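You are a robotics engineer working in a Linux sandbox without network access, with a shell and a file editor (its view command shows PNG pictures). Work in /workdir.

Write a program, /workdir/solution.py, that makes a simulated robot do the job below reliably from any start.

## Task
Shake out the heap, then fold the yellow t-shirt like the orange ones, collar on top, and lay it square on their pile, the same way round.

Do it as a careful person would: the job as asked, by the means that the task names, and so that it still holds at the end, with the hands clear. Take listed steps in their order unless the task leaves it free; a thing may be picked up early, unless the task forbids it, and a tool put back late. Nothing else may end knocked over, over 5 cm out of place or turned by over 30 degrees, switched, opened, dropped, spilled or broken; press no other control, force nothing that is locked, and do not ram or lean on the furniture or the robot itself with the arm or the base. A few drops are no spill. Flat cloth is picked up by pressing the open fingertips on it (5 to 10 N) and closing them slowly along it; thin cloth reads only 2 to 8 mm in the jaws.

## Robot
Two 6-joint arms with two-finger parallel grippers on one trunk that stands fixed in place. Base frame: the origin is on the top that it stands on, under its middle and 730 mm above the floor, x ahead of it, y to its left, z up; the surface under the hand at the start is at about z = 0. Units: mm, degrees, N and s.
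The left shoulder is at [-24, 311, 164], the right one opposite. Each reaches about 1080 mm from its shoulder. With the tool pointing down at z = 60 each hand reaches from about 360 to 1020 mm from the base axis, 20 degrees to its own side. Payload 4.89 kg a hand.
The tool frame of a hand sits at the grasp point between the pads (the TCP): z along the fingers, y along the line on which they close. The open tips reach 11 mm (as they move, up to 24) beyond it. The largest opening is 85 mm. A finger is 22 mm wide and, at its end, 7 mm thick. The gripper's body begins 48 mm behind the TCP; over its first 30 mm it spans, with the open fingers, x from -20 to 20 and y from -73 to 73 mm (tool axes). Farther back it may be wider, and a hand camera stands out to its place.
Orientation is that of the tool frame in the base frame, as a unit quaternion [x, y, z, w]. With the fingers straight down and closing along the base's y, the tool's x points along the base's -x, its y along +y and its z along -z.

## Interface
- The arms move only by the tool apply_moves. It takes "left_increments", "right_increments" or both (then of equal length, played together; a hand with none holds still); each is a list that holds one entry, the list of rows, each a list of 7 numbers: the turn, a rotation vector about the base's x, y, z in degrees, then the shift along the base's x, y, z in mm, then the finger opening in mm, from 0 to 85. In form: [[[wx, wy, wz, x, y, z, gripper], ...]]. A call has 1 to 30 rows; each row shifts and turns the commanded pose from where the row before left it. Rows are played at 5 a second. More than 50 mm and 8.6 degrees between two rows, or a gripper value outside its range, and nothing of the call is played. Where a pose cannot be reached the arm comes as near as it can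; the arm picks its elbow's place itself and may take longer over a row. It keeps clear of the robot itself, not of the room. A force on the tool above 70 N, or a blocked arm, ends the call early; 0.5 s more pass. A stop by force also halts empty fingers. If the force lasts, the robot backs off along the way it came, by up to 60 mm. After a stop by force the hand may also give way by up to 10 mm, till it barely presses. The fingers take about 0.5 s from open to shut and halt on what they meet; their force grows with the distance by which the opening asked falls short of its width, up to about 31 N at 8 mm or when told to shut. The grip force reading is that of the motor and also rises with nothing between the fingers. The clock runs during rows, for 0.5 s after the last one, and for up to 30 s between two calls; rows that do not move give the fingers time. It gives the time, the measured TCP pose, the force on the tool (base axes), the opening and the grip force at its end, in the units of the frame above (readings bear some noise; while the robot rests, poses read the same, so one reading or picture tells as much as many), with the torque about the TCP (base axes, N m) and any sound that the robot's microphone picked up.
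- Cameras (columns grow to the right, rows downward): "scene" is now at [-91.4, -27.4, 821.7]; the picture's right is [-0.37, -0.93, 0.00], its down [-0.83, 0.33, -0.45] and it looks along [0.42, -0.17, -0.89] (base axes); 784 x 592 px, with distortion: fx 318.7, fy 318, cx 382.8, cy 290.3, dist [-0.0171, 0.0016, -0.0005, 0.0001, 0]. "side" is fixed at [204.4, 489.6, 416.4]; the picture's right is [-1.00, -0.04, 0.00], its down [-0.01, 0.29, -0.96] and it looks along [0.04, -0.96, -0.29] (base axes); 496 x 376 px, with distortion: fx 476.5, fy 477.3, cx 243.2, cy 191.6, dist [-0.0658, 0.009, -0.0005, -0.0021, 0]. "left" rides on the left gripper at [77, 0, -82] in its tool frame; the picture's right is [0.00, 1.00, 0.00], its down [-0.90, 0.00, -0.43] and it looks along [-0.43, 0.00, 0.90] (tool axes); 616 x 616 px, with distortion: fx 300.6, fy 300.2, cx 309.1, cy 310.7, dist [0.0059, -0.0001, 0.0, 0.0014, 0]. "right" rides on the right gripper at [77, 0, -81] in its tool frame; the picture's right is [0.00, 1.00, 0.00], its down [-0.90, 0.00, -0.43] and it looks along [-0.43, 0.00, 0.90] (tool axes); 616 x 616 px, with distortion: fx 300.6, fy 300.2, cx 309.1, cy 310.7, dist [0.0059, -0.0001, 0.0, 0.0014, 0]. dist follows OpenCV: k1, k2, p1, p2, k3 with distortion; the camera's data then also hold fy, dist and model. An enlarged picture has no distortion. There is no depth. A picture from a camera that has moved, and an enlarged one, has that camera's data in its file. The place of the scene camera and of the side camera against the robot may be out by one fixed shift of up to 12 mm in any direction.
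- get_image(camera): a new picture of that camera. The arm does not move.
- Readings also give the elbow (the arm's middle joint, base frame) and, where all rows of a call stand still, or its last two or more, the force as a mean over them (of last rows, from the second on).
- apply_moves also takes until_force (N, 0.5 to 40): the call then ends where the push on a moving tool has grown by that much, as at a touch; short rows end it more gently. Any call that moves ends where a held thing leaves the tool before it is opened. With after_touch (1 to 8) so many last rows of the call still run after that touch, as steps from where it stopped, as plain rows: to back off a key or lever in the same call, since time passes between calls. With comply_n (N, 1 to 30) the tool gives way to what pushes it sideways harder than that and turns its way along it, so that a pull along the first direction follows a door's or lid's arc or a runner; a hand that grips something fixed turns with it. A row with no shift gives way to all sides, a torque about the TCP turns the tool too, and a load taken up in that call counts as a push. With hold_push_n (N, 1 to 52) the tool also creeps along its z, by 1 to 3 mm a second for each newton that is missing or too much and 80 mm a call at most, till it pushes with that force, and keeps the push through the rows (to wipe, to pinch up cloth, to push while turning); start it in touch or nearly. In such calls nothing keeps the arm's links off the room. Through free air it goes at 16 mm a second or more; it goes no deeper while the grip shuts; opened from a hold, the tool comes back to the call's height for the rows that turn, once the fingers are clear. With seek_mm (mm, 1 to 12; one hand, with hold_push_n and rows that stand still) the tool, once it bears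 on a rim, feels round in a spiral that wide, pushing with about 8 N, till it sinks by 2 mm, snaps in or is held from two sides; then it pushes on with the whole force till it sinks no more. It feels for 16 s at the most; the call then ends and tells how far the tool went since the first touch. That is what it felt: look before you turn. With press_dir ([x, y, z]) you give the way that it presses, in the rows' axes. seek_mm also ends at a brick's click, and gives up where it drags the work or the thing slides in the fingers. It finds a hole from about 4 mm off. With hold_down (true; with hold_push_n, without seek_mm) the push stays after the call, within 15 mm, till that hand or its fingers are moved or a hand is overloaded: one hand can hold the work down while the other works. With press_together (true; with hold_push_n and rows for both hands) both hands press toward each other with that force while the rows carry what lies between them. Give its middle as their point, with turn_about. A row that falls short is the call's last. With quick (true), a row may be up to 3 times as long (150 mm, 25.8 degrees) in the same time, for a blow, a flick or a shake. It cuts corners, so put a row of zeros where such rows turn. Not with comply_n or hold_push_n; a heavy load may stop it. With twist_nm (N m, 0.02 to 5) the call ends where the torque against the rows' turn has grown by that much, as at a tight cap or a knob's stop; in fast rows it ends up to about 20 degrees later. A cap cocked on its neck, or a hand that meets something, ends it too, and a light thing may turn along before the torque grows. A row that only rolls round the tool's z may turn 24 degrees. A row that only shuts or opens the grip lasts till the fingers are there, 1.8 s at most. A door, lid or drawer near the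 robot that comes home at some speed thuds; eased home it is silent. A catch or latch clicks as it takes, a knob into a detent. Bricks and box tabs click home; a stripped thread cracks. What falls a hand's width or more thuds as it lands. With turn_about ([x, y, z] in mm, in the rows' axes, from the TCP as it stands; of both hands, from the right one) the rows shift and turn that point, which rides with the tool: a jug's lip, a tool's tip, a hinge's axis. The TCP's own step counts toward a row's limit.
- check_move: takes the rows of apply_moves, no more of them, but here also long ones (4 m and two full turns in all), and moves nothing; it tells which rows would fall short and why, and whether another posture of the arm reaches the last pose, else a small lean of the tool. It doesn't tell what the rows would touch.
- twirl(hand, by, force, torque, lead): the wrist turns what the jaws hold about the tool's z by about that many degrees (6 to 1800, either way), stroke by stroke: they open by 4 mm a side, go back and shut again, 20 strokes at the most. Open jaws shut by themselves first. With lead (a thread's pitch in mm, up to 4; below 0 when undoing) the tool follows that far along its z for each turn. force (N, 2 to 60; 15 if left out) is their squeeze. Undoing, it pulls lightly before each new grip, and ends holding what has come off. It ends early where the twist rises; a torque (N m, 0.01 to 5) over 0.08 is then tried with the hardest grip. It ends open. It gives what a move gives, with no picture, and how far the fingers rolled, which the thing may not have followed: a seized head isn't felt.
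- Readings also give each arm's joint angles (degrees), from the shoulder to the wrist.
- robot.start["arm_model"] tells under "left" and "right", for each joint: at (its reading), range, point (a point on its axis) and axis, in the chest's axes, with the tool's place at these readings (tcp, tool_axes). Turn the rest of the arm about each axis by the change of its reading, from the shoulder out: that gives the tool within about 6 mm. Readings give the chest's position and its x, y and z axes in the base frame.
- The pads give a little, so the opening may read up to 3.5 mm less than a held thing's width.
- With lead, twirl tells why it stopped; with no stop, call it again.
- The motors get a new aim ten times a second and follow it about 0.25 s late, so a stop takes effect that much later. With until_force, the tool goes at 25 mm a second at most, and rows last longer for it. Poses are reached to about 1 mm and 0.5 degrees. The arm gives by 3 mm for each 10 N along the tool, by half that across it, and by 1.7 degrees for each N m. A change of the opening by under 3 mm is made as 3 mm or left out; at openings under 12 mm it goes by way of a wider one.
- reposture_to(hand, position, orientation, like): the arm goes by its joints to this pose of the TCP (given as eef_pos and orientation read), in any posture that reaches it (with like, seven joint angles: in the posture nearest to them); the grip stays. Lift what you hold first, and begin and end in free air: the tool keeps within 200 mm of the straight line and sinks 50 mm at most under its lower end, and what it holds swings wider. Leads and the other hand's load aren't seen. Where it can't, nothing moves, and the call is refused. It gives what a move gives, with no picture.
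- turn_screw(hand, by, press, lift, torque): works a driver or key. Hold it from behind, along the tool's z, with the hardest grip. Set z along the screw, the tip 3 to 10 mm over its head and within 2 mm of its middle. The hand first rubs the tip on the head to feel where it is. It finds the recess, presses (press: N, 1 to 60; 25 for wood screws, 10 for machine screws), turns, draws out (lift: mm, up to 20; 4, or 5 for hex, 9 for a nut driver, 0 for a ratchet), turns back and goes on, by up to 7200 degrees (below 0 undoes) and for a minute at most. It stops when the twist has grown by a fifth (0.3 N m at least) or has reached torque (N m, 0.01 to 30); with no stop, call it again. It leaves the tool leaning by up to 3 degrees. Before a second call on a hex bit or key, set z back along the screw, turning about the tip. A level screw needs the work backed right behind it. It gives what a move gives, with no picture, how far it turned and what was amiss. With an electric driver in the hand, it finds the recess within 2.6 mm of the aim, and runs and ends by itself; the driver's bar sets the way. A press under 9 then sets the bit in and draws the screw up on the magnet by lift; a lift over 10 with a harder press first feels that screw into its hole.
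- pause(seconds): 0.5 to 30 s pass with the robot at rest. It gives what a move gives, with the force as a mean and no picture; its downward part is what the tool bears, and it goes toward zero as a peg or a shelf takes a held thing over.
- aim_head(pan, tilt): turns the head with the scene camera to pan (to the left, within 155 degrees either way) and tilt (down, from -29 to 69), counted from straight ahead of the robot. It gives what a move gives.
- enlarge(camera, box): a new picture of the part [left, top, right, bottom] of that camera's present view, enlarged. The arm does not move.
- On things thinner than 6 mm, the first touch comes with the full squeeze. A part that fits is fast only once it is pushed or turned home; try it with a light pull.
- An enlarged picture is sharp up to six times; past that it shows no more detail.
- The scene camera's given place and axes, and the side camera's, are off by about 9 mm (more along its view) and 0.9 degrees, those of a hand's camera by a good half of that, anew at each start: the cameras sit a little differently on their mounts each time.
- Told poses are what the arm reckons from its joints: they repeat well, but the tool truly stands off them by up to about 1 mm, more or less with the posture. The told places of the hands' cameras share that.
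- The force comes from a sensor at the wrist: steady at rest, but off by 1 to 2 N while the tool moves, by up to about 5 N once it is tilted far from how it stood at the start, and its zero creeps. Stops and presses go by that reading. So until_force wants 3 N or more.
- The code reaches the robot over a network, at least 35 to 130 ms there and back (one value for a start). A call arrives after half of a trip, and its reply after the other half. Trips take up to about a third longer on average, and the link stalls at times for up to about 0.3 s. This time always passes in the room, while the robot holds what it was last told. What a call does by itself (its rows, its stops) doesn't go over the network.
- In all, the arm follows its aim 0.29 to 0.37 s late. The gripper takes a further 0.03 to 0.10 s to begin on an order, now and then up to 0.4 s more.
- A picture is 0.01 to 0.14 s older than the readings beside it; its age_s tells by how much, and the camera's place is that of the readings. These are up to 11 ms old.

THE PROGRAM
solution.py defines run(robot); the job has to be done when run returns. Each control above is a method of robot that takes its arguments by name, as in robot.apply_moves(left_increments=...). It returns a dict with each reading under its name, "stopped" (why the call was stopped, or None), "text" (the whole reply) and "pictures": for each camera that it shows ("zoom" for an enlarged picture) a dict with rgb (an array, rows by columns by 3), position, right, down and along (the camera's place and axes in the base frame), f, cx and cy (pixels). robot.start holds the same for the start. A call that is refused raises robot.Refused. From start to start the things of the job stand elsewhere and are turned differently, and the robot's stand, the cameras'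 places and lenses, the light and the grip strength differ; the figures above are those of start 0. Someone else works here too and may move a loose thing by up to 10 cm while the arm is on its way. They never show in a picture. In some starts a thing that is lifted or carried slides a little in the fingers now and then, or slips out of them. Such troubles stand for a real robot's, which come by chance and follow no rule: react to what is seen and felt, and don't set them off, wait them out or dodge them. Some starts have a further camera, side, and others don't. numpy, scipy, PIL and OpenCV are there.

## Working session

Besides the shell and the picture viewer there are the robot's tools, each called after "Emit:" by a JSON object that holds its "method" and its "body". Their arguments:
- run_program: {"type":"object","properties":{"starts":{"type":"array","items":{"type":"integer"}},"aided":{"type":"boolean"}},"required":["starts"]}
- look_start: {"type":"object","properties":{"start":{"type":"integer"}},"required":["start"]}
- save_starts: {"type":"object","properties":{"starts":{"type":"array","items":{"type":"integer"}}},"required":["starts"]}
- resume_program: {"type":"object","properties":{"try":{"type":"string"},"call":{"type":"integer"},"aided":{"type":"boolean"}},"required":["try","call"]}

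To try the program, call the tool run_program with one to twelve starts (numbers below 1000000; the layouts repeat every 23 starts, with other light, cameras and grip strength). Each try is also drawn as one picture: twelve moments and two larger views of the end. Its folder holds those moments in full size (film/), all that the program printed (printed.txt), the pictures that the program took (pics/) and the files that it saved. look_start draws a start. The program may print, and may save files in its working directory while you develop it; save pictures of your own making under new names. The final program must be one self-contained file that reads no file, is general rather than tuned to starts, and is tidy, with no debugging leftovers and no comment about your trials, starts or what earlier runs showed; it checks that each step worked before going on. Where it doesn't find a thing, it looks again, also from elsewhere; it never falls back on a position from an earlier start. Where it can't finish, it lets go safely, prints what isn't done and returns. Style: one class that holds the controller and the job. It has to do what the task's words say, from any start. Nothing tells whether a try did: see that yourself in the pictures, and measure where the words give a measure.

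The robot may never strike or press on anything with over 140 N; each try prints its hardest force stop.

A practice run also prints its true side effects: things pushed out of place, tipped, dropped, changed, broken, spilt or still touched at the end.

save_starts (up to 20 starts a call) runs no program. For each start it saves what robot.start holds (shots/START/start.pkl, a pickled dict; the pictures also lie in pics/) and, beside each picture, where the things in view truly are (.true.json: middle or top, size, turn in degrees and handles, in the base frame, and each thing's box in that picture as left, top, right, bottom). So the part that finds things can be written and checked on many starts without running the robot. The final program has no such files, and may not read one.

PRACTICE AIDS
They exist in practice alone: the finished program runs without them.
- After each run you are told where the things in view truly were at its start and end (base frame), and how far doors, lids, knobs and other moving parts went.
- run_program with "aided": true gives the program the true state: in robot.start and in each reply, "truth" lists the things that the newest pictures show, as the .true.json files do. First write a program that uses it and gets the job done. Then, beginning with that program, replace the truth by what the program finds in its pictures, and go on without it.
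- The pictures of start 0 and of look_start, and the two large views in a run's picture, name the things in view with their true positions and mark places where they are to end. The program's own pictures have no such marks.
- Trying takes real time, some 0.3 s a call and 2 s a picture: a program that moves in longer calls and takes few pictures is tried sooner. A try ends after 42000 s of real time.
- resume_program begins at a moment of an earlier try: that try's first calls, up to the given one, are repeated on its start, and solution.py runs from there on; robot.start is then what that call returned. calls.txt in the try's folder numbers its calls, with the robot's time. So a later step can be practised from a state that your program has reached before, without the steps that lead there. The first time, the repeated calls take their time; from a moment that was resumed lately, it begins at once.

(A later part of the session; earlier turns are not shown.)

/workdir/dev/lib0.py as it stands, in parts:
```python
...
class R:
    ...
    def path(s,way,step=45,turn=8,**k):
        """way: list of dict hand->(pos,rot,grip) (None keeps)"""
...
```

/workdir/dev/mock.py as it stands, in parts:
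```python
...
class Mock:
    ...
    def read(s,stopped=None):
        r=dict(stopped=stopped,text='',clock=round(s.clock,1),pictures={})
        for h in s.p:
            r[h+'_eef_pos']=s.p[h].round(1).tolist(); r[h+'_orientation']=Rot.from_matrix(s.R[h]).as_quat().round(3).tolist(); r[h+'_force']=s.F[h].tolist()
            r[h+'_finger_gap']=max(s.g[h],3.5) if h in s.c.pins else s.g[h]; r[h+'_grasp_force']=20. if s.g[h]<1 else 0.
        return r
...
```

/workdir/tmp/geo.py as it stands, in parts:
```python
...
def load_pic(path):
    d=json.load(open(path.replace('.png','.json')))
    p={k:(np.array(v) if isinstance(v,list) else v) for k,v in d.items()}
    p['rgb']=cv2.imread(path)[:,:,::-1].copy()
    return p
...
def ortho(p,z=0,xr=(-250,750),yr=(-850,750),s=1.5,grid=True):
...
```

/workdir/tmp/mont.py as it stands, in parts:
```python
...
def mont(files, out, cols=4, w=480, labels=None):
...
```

Emit:
{"method": "run_program", "body": {"starts": [0,5,6,9,10,12,2,3,7,8,22,13], "aided": true}}

```text
start 0: the program ran to its end; ended at 51 s after 21 calls; force stops 0; side effects: child tee is still touched; picture: runs/006_start0/film.png
truly, at the start (base frame, mm): yellow t-shirt middle [283.0, -137.0, 35.0], its own corners (two of the hem, then the upper outer ends) [[288.0, -56.0, 2.0], [306.0, -132.0, 1.0], [185.0, -153.0, 1.0], [356.0, -76.0, 3.0]], the middle of its top edge [230.0, -228.0, 2.0], 17% lying open; folded orange t-shirt middle [248.0, 127.0, 37.0], turned -88.0 degrees; folded orange t-shirt middle [246.0, 119.0, 16.0], turned -90.0 degrees; laundry board middle [247.0, 120.0, 3.0], turned -89.0 degrees
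truly, at the end (base frame, mm): yellow t-shirt middle [599.0, -198.0, 26.0], its own corners (two of the hem, then the upper outer ends) [[633.0, -344.0, 2.0], [646.0, -125.0, 37.0], [608.0, 23.0, 4.0], [522.0, -301.0, 1.0]], the middle of its top edge [611.0, -70.0, 1.0], 23% lying open
FAIL 51.3 Trouble('move stopped: stopped in row 9 (right hand): the held thing left the tool; the commanded po

start 5: the program ran to its end; ended at 85 s after 34 calls; force stops 0; side effects: none; picture: runs/006_start5/film.png
truly, at the start (base frame, mm): yellow t-shirt middle [283.0, -137.0, 35.0], its own corners (two of the hem, then the upper outer ends) [[288.0, -56.0, 2.0], [306.0, -132.0, 1.0], [185.0, -153.0, 1.0], [356.0, -76.0, 3.0]], the middle of its top edge [230.0, -228.0, 2.0], 17% lying open; folded orange t-shirt middle [241.0, 142.0, 37.0], turned -82.0 degrees; folded orange t-shirt middle [243.0, 139.0, 16.0], turned -85.0 degrees; laundry board middle [241.0, 135.0, 3.0], turned -84.0 degrees; blue shorts middle [502.0, 333.0, 33.0], its own corners (two of the hem, then the upper outer ends) [[554.0, 324.0, 1.0], [549.0, 441.0, 1.0], [441.0, 456.0, 3.0], [414.0, 306.0, 3.0]], the middle of its top edge [485.0, 411.0, 1.0], 18% lying open
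truly, at the end (base frame, mm): yellow t-shirt middle [303.0, -224.0, 6.0], its own corners (two of the hem, then the upper outer ends) [[506.0, -423.0, 2.0], [554.0, -78.0, 6.0], [194.0, 39.0, 35.0], [188.0, -471.0, 4.0]], the middle of its top edge [279.0, -212.0, 2.0], 73% lying open; folded orange t-shirt middle [237.0, 147.0, 37.0], turned -86.0 degrees; folded orange t-shirt middle [247.0, 146.0, 16.0], turned -86.0 degrees; laundry board middle [241.0, 136.0, 3.0], turned -84.0 degrees; blue shorts middle [502.0, 333.0, 33.0], its own corners (two of the hem, then the upper outer ends) [[554.0, 324.0, 1.0], [549.0, 441.0, 1.0], [441.0, 456.0, 3.0], [414.0, 306.0, 3.0]], the middle of its top edge [485.0, 411.0, 1.0], 18% lying open
FAIL 83.9 Trouble('the yellow shirt is not in view')

start 6: the program ran to its end; ended at 102 s after 43 calls; force stops 0; side effects: none; picture: runs/006_start6/film.png
truly, at the start (base frame, mm): yellow t-shirt middle [283.0, -137.0, 35.0], its own corners (two of the hem, then the upper outer ends) [[288.0, -56.0, 2.0], [306.0, -132.0, 1.0], [185.0, -153.0, 1.0], [356.0, -76.0, 3.0]], the middle of its top edge [230.0, -228.0, 2.0], 17% lying open
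truly, at the end (base frame, mm): yellow t-shirt middle [382.0, -254.0, 5.0], its own corners (two of the hem, then the upper outer ends) [[186.0, -401.0, 11.0], [211.0, -96.0, 30.0], [516.0, -15.0, 11.0], [479.0, -499.0, 10.0]], the middle of its top edge [603.0, -273.0, 2.0], 85% lying open
done 101.5

start 9: the program ran to its end; ended at 92 s after 43 calls; force stops 0; side effects: none; picture: runs/006_start9/film.png
truly, at the start (base frame, mm): yellow t-shirt middle [283.0, -137.0, 35.0], its own corners (two of the hem, then the upper outer ends) [[288.0, -56.0, 2.0], [306.0, -132.0, 1.0], [185.0, -153.0, 1.0], [356.0, -76.0, 3.0]], the middle of its top edge [230.0, -228.0, 2.0], 17% lying open
truly, at the end (base frame, mm): yellow t-shirt middle [391.0, -271.0, 6.0], its own corners (two of the hem, then the upper outer ends) [[215.0, -433.0, 15.0], [207.0, -133.0, 13.0], [472.0, -47.0, 12.0], [497.0, -483.0, 7.0]], the middle of its top edge [612.0, -255.0, 2.0], 80% lying open; folded orange t-shirt middle [226.0, 205.0, 37.0], turned -75.0 degrees; folded orange t-shirt middle [229.0, 204.0, 16.0], turned -78.0 degrees; laundry board middle [227.0, 198.0, 3.0], turned -77.0 degrees
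done 91.7

start 10: the program ran to its end; ended at 95 s after 43 calls; force stops 0; side effects: none; picture: runs/006_start10/film.png
truly, at the start (base frame, mm): yellow t-shirt middle [283.0, -137.0, 35.0], its own corners (two of the hem, then the upper outer ends) [[288.0, -56.0, 2.0], [306.0, -132.0, 1.0], [185.0, -153.0, 1.0], [356.0, -76.0, 3.0]], the middle of its top edge [230.0, -228.0, 2.0], 17% lying open; folded orange t-shirt middle [244.0, 128.0, 37.0], turned -90.0 degrees; folded orange t-shirt middle [242.0, 119.0, 16.0], turned -93.0 degrees; laundry board middle [243.0, 121.0, 3.0], turned -91.0 degrees; blue shorts middle [502.0, 333.0, 33.0], its own corners (two of the hem, then the upper outer ends) [[554.0, 324.0, 1.0], [549.0, 441.0, 1.0], [441.0, 456.0, 3.0], [414.0, 306.0, 3.0]], the middle of its top edge [485.0, 411.0, 1.0], 18% lying open
truly, at the end (base frame, mm): yellow t-shirt middle [403.0, -238.0, 6.0], its own corners (two of the hem, then the upper outer ends) [[212.0, -389.0, 22.0], [217.0, -66.0, 8.0], [535.0, -50.0, 3.0], [530.0, -455.0, 12.0]], the middle of its top edge [622.0, -229.0, 3.0], 80% lying open
done 94.4

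start 12: the program ran to its end; ended at 97 s after 43 calls; force stops 0; side effects: none; picture: runs/006_start12/film.png
truly, at the start (base frame, mm): yellow t-shirt middle [283.0, -137.0, 35.0], its own corners (two of the hem, then the upper outer ends) [[288.0, -56.0, 2.0], [306.0, -132.0, 1.0], [185.0, -153.0, 1.0], [356.0, -76.0, 3.0]], the middle of its top edge [230.0, -228.0, 2.0], 17% lying open
truly, at the end (base frame, mm): yellow t-shirt middle [339.0, -269.0, 13.0], its own corners (two of the hem, then the upper outer ends) [[198.0, -434.0, 18.0], [452.0, -335.0, 9.0], [151.0, -117.0, 3.0], [521.0, -367.0, 2.0]], the middle of its top edge [389.0, -125.0, 2.0], 45% lying open
done 96.7

start 2: the program ran to its end; ended at 107 s after 46 calls; force stops 0; side effects: child tee is still touched; picture: runs/006_start2/film.png
truly, at the start (base frame, mm): yellow t-shirt middle [263.0, -119.0, 35.0], its own corners (two of the hem, then the upper outer ends) [[259.0, -200.0, 2.0], [240.0, -124.0, 1.0], [361.0, -102.0, 1.0], [190.0, -180.0, 3.0]], the middle of its top edge [316.0, -28.0, 1.0], 17% lying open; folded orange t-shirt middle [274.0, 109.0, 37.0], turned -88.0 degrees; folded orange t-shirt middle [272.0, 102.0, 16.0], turned -90.0 degrees; laundry board middle [273.0, 103.0, 3.0], turned -89.0 degrees; blue shorts middle [502.0, 333.0, 33.0], its own corners (two of the hem, then the upper outer ends) [[554.0, 324.0, 1.0], [549.0, 441.0, 1.0], [441.0, 456.0, 3.0], [414.0, 306.0, 3.0]], the middle of its top edge [485.0, 411.0, 1.0], 18% lying open
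truly, at the end (base frame, mm): yellow t-shirt middle [315.0, -373.0, 10.0], its own corners (two of the hem, then the upper outer ends) [[190.0, -521.0, 22.0], [343.0, -563.0, 2.0], [568.0, -394.0, 8.0], [202.0, -214.0, 26.0]], the middle of its top edge [370.0, -238.0, 5.0], 61% lying open; folded orange t-shirt middle [272.0, 102.0, 16.0], turned -90.0 degrees; laundry board middle [273.0, 103.0, 3.0], turned -89.0 degrees; folded orange t-shirt middle [274.0, 109.0, 37.0], turned -88.0 degrees
FAIL 106.8 Trouble('move stopped: stopped in row 3 (left hand): the arm was blocked (arm near the other arm); t

start 3: the program ran to its end; ended at 91 s after 41 calls; force stops 0; side effects: child tee is still touched; picture: runs/006_start3/film.png
truly, at the start (base frame, mm): yellow t-shirt middle [263.0, -119.0, 35.0], its own corners (two of the hem, then the upper outer ends) [[259.0, -200.0, 2.0], [240.0, -124.0, 1.0], [361.0, -102.0, 1.0], [190.0, -180.0, 3.0]], the middle of its top edge [316.0, -28.0, 2.0], 17% lying open; folded orange t-shirt middle [232.0, 190.0, 37.0], turned -90.0 degrees; folded orange t-shirt middle [230.0, 181.0, 16.0], turned -92.0 degrees; laundry board middle [231.0, 183.0, 3.0], turned -91.0 degrees
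truly, at the end (base frame, mm): yellow t-shirt middle [327.0, -343.0, 9.0], its own corners (two of the hem, then the upper outer ends) [[237.0, -520.0, 2.0], [245.0, -518.0, 6.0], [547.0, -415.0, 1.0], [185.0, -148.0, 13.0]], the middle of its top edge [452.0, -163.0, 2.0], 63% lying open
FAIL 91.0 Trouble('the right hand holds no cloth')

start 7: the program ran to its end; ended at 118 s after 48 calls; force stops 0; side effects: none; picture: runs/006_start7/film.png
truly, at the start (base frame, mm): yellow t-shirt middle [263.0, -119.0, 35.0], its own corners (two of the hem, then the upper outer ends) [[259.0, -200.0, 2.0], [240.0, -124.0, 1.0], [361.0, -102.0, 1.0], [190.0, -180.0, 3.0]], the middle of its top edge [316.0, -28.0, 2.0], 17% lying open
truly, at the end (base frame, mm): yellow t-shirt middle [315.0, -363.0, 7.0], its own corners (two of the hem, then the upper outer ends) [[296.0, -470.0, 2.0], [287.0, -554.0, 1.0], [551.0, -447.0, 1.0], [165.0, -135.0, 5.0]], the middle of its top edge [431.0, -199.0, 2.0], 71% lying open
done 117.4

start 8: the program ran to its end; ended at 41 s after 21 calls; force stops 0; side effects: none; picture: runs/006_start8/film.png
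truly, at the start (base frame, mm): yellow t-shirt middle [263.0, -119.0, 35.0], its own corners (two of the hem, then the upper outer ends) [[259.0, -200.0, 2.0], [240.0, -124.0, 1.0], [361.0, -102.0, 1.0], [190.0, -180.0, 3.0]], the middle of its top edge [316.0, -28.0, 2.0], 17% lying open; blue shorts middle [502.0, 333.0, 33.0], its own corners (two of the hem, then the upper outer ends) [[554.0, 324.0, 1.0], [549.0, 441.0, 1.0], [441.0, 456.0, 3.0], [414.0, 306.0, 3.0]], the middle of its top edge [485.0, 411.0, 1.0], 18% lying open; folded orange t-shirt middle [230.0, 216.0, 37.0], turned -94.0 degrees
truly, at the end (base frame, mm): yellow t-shirt middle [604.0, -144.0, 21.0], its own corners (two of the hem, then the upper outer ends) [[588.0, -153.0, 65.0], [526.0, -13.0, 3.0], [551.0, -160.0, 1.0], [588.0, -118.0, 1.0]], the middle of its top edge [623.0, -327.0, 2.0], 23% lying open
FAIL 41.4 Trouble('move stopped: stopped in row 8 (right hand): the held thing left the tool; the commanded po

start 22: the program ran to its end; ended at 97 s after 39 calls; force stops 0; side effects: none; picture: runs/006_start22/film.png
truly, at the start (base frame, mm): yellow t-shirt middle [283.0, -87.0, 35.0], its own corners (two of the hem, then the upper outer ends) [[288.0, -6.0, 2.0], [306.0, -82.0, 1.0], [185.0, -103.0, 1.0], [356.0, -26.0, 3.0]], the middle of its top edge [230.0, -178.0, 2.0], 17% lying open; blue shorts middle [502.0, 383.0, 33.0], its own corners (two of the hem, then the upper outer ends) [[554.0, 374.0, 1.0], [549.0, 491.0, 1.0], [441.0, 506.0, 3.0], [414.0, 356.0, 3.0]], the middle of its top edge [485.0, 461.0, 1.0], 18% lying open; folded orange t-shirt middle [219.0, 180.0, 37.0], turned -81.0 degrees
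truly, at the end (base frame, mm): yellow t-shirt middle [349.0, -245.0, 7.0], its own corners (two of the hem, then the upper outer ends) [[398.0, -316.0, 1.0], [230.0, -520.0, 3.0], [554.0, -359.0, 1.0], [195.0, 7.0, 9.0]], the middle of its top edge [459.0, -90.0, 2.0], 63% lying open; folded orange t-shirt middle [222.0, 178.0, 16.0], turned -83.0 degrees; laundry board middle [219.0, 173.0, 3.0], turned -82.0 degrees; folded orange t-shirt middle [219.0, 180.0, 37.0], turned -81.0 degrees
FAIL 97.0 Trouble('the yellow shirt is not in view')

start 13: the program ran to its end; ended at 101 s after 43 calls; force stops 0; side effects: none; picture: runs/006_start13/film.png
truly, at the start (base frame, mm): yellow t-shirt middle [233.0, -87.0, 35.0], its own corners (two of the hem, then the upper outer ends) [[238.0, -6.0, 2.0], [256.0, -82.0, 1.0], [135.0, -104.0, 1.0], [306.0, -26.0, 3.0]], the middle of its top edge [180.0, -178.0, 2.0], 17% lying open
truly, at the end (base frame, mm): yellow t-shirt middle [362.0, -204.0, 6.0], its own corners (two of the hem, then the upper outer ends) [[202.0, -342.0, 23.0], [125.0, -50.0, 15.0], [451.0, 12.0, 1.0], [469.0, -429.0, 3.0]], the middle of its top edge [582.0, -198.0, 2.0], 84% lying open
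done 100.9
```

```bash
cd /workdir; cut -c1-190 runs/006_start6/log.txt
```

```text
START 6
#1 t=1.3 real=4 aim_head [] {'pan': -30, 'tilt': 52} 
#2 t=3.4 real=7 apply_moves [3] {'quick': True} 
      left [323, 178, 430, 0, 0, 0] F [0.2, -0.4, 0.1] gap 85.0
      right [371, -252, 430, 0, 0, 0] F [0.0, -1.0, -0.6] gap 85.0
#3 t=None real=2 get_image [] {'camera': 'left'} 
      T {'top_z': 128, 'own_corners': [[288, -56, 2], [306, -132, 1], [185, -153, 1], [356, -76, 3]], 'lies_open': 0.17, 'neck': [230, -228, 2]}
#4 t=None real=2 get_image [] {'camera': 'right'} 
      T {'top_z': 128, 'own_corners': [[288, -56, 2], [306, -132, 1], [185, -153, 1], [356, -76, 3]], 'lies_open': 0.17, 'neck': [230, -228, 2]}
pile [191.1, 212.1] -0.2 [213.7, 195.8]
heap [286.8, -136.7]
#5 t=16.2 real=897 apply_moves [7] {'quick': True} 
      left [322, 379, 430, 0, 0, 0] F [-0.3, -0.3, 0.2] gap 85.0
      right [287, -137, 75, 0, 0, 0] F [0.7, -1.5, -0.5] gap 4.7
#6 t=21.6 real=226 apply_moves [23] {'quick': True} 
      left [411, -42, 399, 0, 0, 0] F [-0.1, 0.1, 0.4] gap 85.0
      right [507, -511, 30, 0, 0, -7] F [-0.1, -0.1, 0.7] gap 3.1
#7 t=None real=6 get_image [] {'camera': 'left'} 
      T {'top_z': 56, 'own_corners': [[424, -286, 12], [492, -357, 2], [553, -357, 1], [513, -228, 13]], 'lies_open': 0.29, 'neck': [581, -377, 2]}
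tip [502.0, -226.0] [-0.3, 0.9] length 285.4
#8 t=22.7 real=48 apply_moves [1] {'quick': True} 
      right [507, -511, 29, 0, 0, -7] F [0.0, -0.3, 0.3] gap 40.6
#9 t=24.8 real=74 apply_moves [7] {'quick': True} 
      left [322, 378, 431, 0, 0, 0] F [-0.3, -0.3, 0.1] gap 85.0
      right [509, -243, 3, -71, 0, 0] F [0.3, -0.5, 0.3] gap 40.6
#10 t=31.9 real=335 apply_moves [5] {'hold_push_n': 7.0} 
      right [509, -243, 2, -71, 0, 0] F [-0.6, -0.2, 7.4] gap 4.7
#11 t=34.5 real=106 apply_moves [8] {'quick': True} 
      right [486, 48, 641, -71, 27, 0] F [0.1, -0.9, -1.8] gap 4.7
#12 t=None real=5 get_image [] {'camera': 'scene'} 
      T {'top_z': 658, 'own_corners': [[479, 99, 274], [398, -23, 117], [508, -5, 140], [481, 60, 643]], 'lies_open': 0.12, 'neck': [534, 87, 389]}
#13 t=37.6 real=119 apply_moves [11] {'quick': True} 
      left [412, -41, 400, 0, 0, 0] F [-0.5, 0.4, 0.3] gap 85.0
      right [507, -512, 29, -71, 20, 0] F [-0.5, -0.3, -0.4] gap 4.7
#14 t=None real=5 get_image [] {'camera': 'left'} 
      T {'top_z': 48, 'own_corners': [[557, -172, 38], [392, -23, 8], [518, -46, 10], [502, -500, 32]], 'lies_open': 0.44, 'neck': [588, -284, 10]}
tip [394.0, -30.0] [-0.2, 1.0] length 494.5
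#15 t=39.8 real=95 apply_moves [7] {'quick': True} 
      left [398, -48, 2, -78, 0, 0] F [-0.1, 0.2, 0.7] gap 40.6
#16 t=47.1 real=366 apply_moves [5] {'hold_push_n': 7.0} 
      left [398, -48, 2, -78, 0, 0] F [0.4, 0.5, 7.2] gap 2.7
#17 t=49.6 real=122 apply_moves [5] {'quick': True} 
      left [412, -60, 380, -78, 0, 0] F [-0.3, -0.2, -0.4] gap 2.3
      right [413, -513, 380, -71, 20, 0] F [-0.2, -0.6, -1.1] gap 4.7
#18 t=53.0 real=151 apply_moves [12] {'until_force': 4.0} STOP clock: 53.0
left_eef_pos: [411.4, -2.9, 403.5]
left_orientation: [0.631, 0.775, 0.0, -0.003]
left_force: [-0.4, -3.3, -0.5]
left_moment: [-0.08, -0.06, 0.01]
left_finger_gap: 2.3
left_grasp_force: 7.2
left_joint angles: [36.2, 6.4, 0.0, 74.9, 80.9, 90.1, -42.0]
left_elbow: [94.2, 386.0, 586.0]
right
      left [411, -3, 380, -78, 0, 0] F [-0.4, -3.3, -0.5] gap 2.3
      right [412, -571, 380, -71, 20, 0] F [-1.0, 2.4, -1.4] gap 4.7
taut 562.1
#19 t=None real=5 get_image [] {'camera': 'scene'} 
      T {'top_z': 399, 'own_corners': [[436, -258, 208], [398, 8, 390], [423, -179, 64], [407, -560, 383]], 'lies_open': 0.16, 'neck': [427, -444, 157]}
#20 t=57.1 real=186 apply_moves [16] {'quick': True} 
      left [532, 51, 26, -78, 0, 0] F [-0.3, -2.7, 0.2] gap 2.3
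      right [531, -509, 24, -71, 10, -10] F [0.6, 1.5, 0.7] gap 4.3
#21 t=59.1 real=101 apply_moves [6] {'quick': True} 
      left [392, -150, 429, 0, 0, 0] F [-0.1, 0.0, 0.0] gap 85.0
#22 t=None real=6 get_image [] {'camera': 'left'} 
      T {'top_z': 44, 'own_corners': [[415, -204, 3], [424, -17, 3], [257, -120, 7], [528, -500, 27]], 'lies_open': 0.54, 'neck': [332, -394, 2]}
#23 t=None real=7 get_image [] {'camera': 'scene'} 
      T {'top_z': 44, 'own_corners': [[415, -204, 3], [424, -17, 3], [257, -120, 7], [528, -500, 27]], 'lies_open': 0.54, 'neck': [332, -394, 2]}
apex [258.0, -126.0] [-0.8, 0.5]
sleeve [266.0, -114.0] [-0.6, 0.8]
#24 t=61.2 real=86 apply_moves [6] {'quick': True} 
      left [276, -129, 3, -53, 0, 0] F [-0.4, -0.2, 0.7] gap 40.2
#25 t=68.3 real=339 apply_moves [5] {'hold_push_n': 7.0} 
      left [278, -129, 2, -53, 0, 0] F [1.0, -0.2, 7.1] gap 4.3
right holds 3
#26 t=70.4 real=91 apply_moves [7] {'quick': True} 
      left [410, -72, 520, -53, 0, 0] F [0.2, -0.6, -0.5] gap 4.3
      right [412, -491, 519, -71, 10, -10] F [0.4, -1.1, -0.6] gap 4.3
#27 t=73.5 real=115 apply_moves [12] {'until_force': 4.0} 
      left [412, -11, 520, -53, 0, 0] F [-0.4, -1.9, -0.2] gap 4.3
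      right [413, -551, 520, -71, 10, -10] F [0.9, 0.8, -0.5] gap 2.0
taut 534.0
#28 t=None real=5 get_image [] {'camera': 'scene'} 
      T {'top_z': 537, 'own_corners': [[420, -424, 180], [425, -90, 171], [399, 4, 524], [409, -542, 521]], 'lies_open': 0.11, 'neck': [417, -266, 422]}
#29 t=79.2 real=214 apply_moves [19] {'quick': True} 
      left [202, 42, 25, -53, 0, 18] F [-0.9, -0.8, 0.5] gap 4.3
      right [209, -491, 33, -71, -19, -10] F [1.1, 0.0, -0.6] gap 2.0
#30 t=81.1 real=45 apply_moves [6] {'quick': True} 
      left [411, -91, 450, 0, 0, 0] F [-0.6, -0.3, 0.0] gap 85.0
      right [391, -481, 450, 0, 0, 0] F [0.9, 0.0, -1.0] gap 85.0
#31 t=None real=1 get_image [] {'camera': 'right'} 
      T {'top_z': 28, 'own_corners': [[528, -370, 3], [538, -32, 7], [192, 53, 11], [213, -478, 7]], 'lies_open': 0.74, 'neck': [282, -210, 2]}
#32 t=None real=2 get_image [] {'camera': 'scene'} 
      T {'top_z': 28, 'own_corners': [[528, -370, 3], [538, -32, 7], [192, 53, 11], [213, -478, 7]], 'lies_open': 0.74, 'neck': [282, -210, 2]}
#33 t=None real=1 get_image [] {'camera': 'left'} 
      T {'top_z': 28, 'own_corners': [[528, -370, 3], [538, -32, 7], [192, 53, 11], [213, -478, 7]], 'lies_open': 0.74, 'neck': [282, -210, 2]}
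right 0 [528.0, -374.0] [0.8, -0.6]
left 1 [536.0, -42.0] [0.7, 0.7]
#34 t=83.2 real=15 apply_moves [6] {'quick': True} 
      left [524, -55, 2, 44, 0, 0] F [-0.5, 0.0, 0.2] gap 40.2
      right [515, -362, 2, -40, 0, 0] F [-0.1, -0.6, 0.5] gap 40.2
#35 t=90.5 real=257 apply_moves [5] {'hold_push_n': 7.0} 
      left [523, -56, 2, 44, 0, 0] F [0.3, -0.5, 6.6] gap 3.9
      right [516, -362, 2, -40, 0, 0] F [2.0, 0.5, 6.8] gap 4.7
#36 t=92.8 real=66 apply_moves [7] {'quick': True} 
      left [411, -133, 519, 44, 0, -7] F [0.3, 0.2, 0.0] gap 3.9
      right [411, -422, 519, -40, 0, 0] F [-0.1, -1.0, -0.7] gap 4.3
#37 t=94.7 real=43 apply_moves [12] {'until_force': 4.0} STOP clock: 94.7
left_eef_pos: [411.6, -108.7, 541.3]
left_orientation: [-0.371, 0.926, -0.06, -0.023]
left_force: [-0.2, -2.8, -0.5]
left_moment: [-0.1, -0.04, 0.04]
left_finger_gap: 3.9
left_grasp_force: 7.0
left_joint angles: [42.1, 23.5, 0.0, 32.6, 61.1, 84.6, 86.0]
left_elbow: [180.9, 301.0, 554.0]

      left [412, -112, 517, 44, 0, -7] F [-0.2, -2.8, -0.5] gap 3.9
      right [411, -444, 519, -40, 0, 0] F [0.7, 2.2, -0.7] gap 4.3
taut 326.2
#38 t=None real=3 get_image [] {'camera': 'scene'} 
      T {'top_z': 533, 'own_corners': [[425, -456, 523], [432, -101, 516], [448, -111, 153], [444, -438, 152]], 'lies_open': 0.12, 'neck': [396, -283, 71]}
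#39 t=99.5 real=108 apply_moves [19] {'quick': True} 
      left [192, -95, 26, 44, 10, -10] F [1.7, -1.5, 0.1] gap 3.9
      right [191, -421, 25, -40, -38, 0] F [0.9, 1.7, -0.9] gap 4.3
#40 t=101.5 real=35 apply_moves [6] {'quick': True} 
      left [411, -91, 450, 0, 0, 0] F [-0.1, 0.1, 0.1] gap 85.0
      right [393, -482, 450, 0, 0, 0] F [0.0, -1.4, 0.0] gap 85.0
#41 t=None real=2 get_image [] {'camera': 'right'} 
      T {'top_z': 41, 'own_corners': [[186, -401, 11], [211, -96, 30], [516, -15, 11], [479, -499, 10]], 'lies_open': 0.85, 'neck': [603, -273, 2]}
#42 t=None real=1 get_image [] {'camera': 'scene'} 
      T {'top_z': 41, 'own_corners': [[186, -401, 11], [211, -96, 30], [516, -15, 11], [479, -499, 10]], 'lies_open': 0.85, 'neck': [603, -273, 2]}
#43 t=None real=1 get_image [] {'camera': 'left'} 
      T {'top_z': 41, 'own_corners': [[186, -401, 11], [211, -96, 30], [516, -15, 11], [479, -499, 10]], 'lies_open': 0.85, 'neck': [603, -273, 2]}
```

View /workdir/runs/006_start6/film.png

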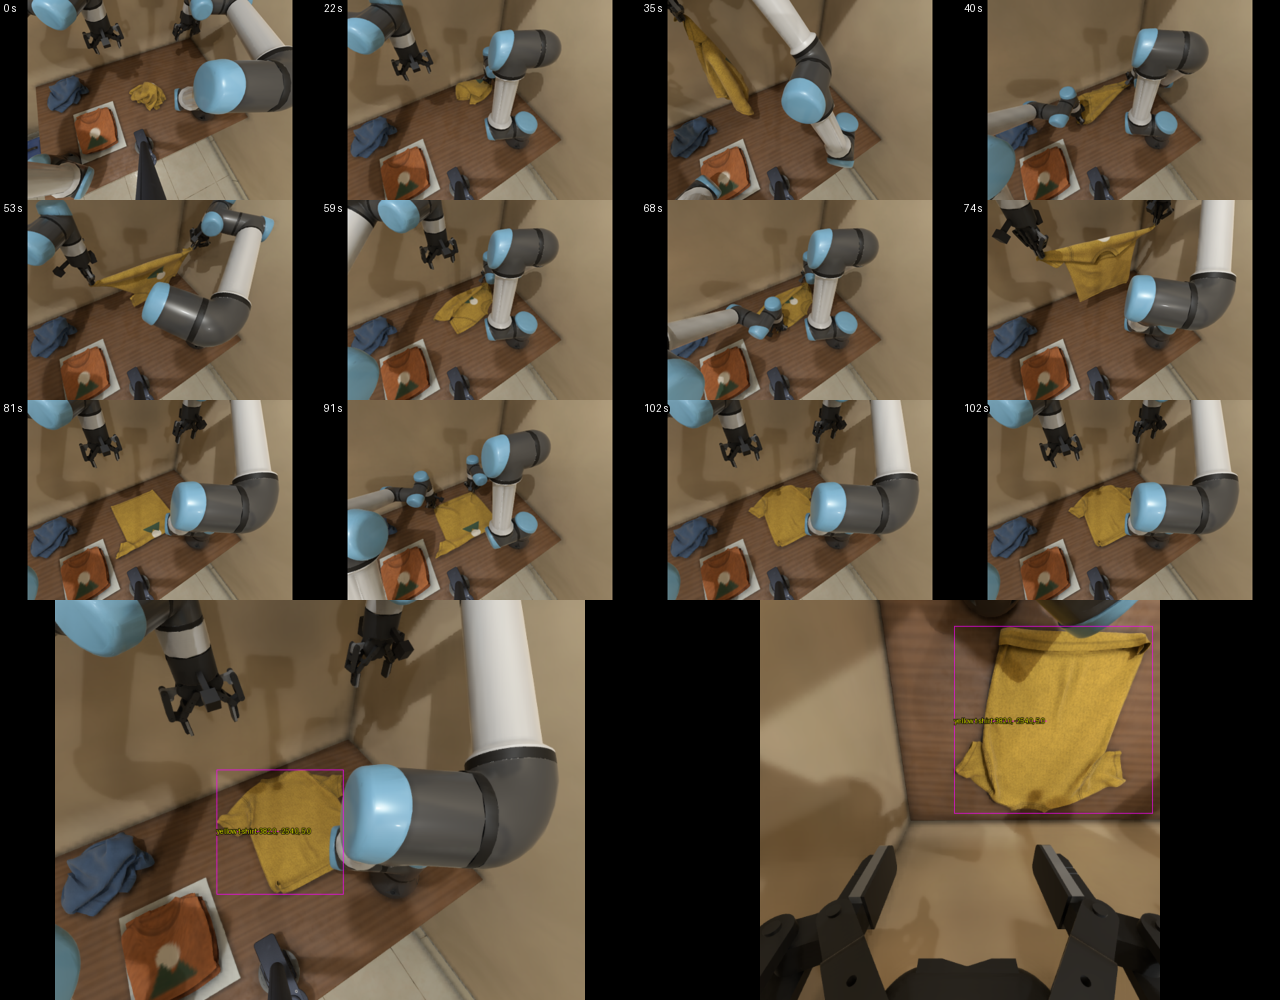

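```bash
cd /workdir; cat runs/006_start6/calls.txt | head -8; cat > tmp/stages.py <<'E'
import sys,glob,re; sys.path[:0]=['tmp']
from geo import *; from mont import mont
def stage_ims(d,cam='left',skip=2,xr=(50,680),yr=(-700,200),s=2.0):
    log=open(d+'/log.txt').read().split('\n'); out=[]
    for f in sorted(glob.glob(f'{d}/pics/*_{cam}.png'))[skip:]:
        n=int(f.split('/')[-1][:3]); im=ortho(load_pic(f),5,xr,yr,s,grid=False)
        for i,l in enumerate(log):
            if l.startswith(f'#{n} ') and log[i+1].strip().startswith('T '):
                T=eval(log[i+1].strip()[2:])
                for k,c in enumerate(T['own_corners']+[T['neck']]):
                    p=(int((yr[1]-c[1])/s),int((xr[1]-c[0])/s)); cv2.circle(im,p,3,[(0,0,255),(0,0,255),(255,0,0),(255,0,0),(255,255,255)][k],-1)
        out.append((im,f"{d.split('_')[-1]} #{n}"))
    return out
if __name__=='__main__':
    ims=[];lab=[]; cols=int(sys.argv[2])
    for i in sys.argv[3:]:
        o=stage_ims(f'runs/{sys.argv[1]}_start{i}')[-cols:]
        while len(o)<cols: o.append((np.zeros_like(o[0][0]),''))
        ims+=[a for a,b in o]; lab+=[b for a,b in o]
    mont(ims,'tmp/m1.png',cols,400,lab)
E
python3 tmp/stages.py 006 5 0 5 6 9 10 12; cp tmp/m1.png tmp/m2.png; python3 tmp/stages.py 006 5 2 3 7 8 22 13
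```

```text
1 1.3 s aim_head
2 3.4 s apply_moves
3 3.5 s get_image
4 3.6 s get_image
5 16.2 s apply_moves
6 21.6 s apply_moves
7 21.6 s get_image
8 22.7 s apply_moves
```

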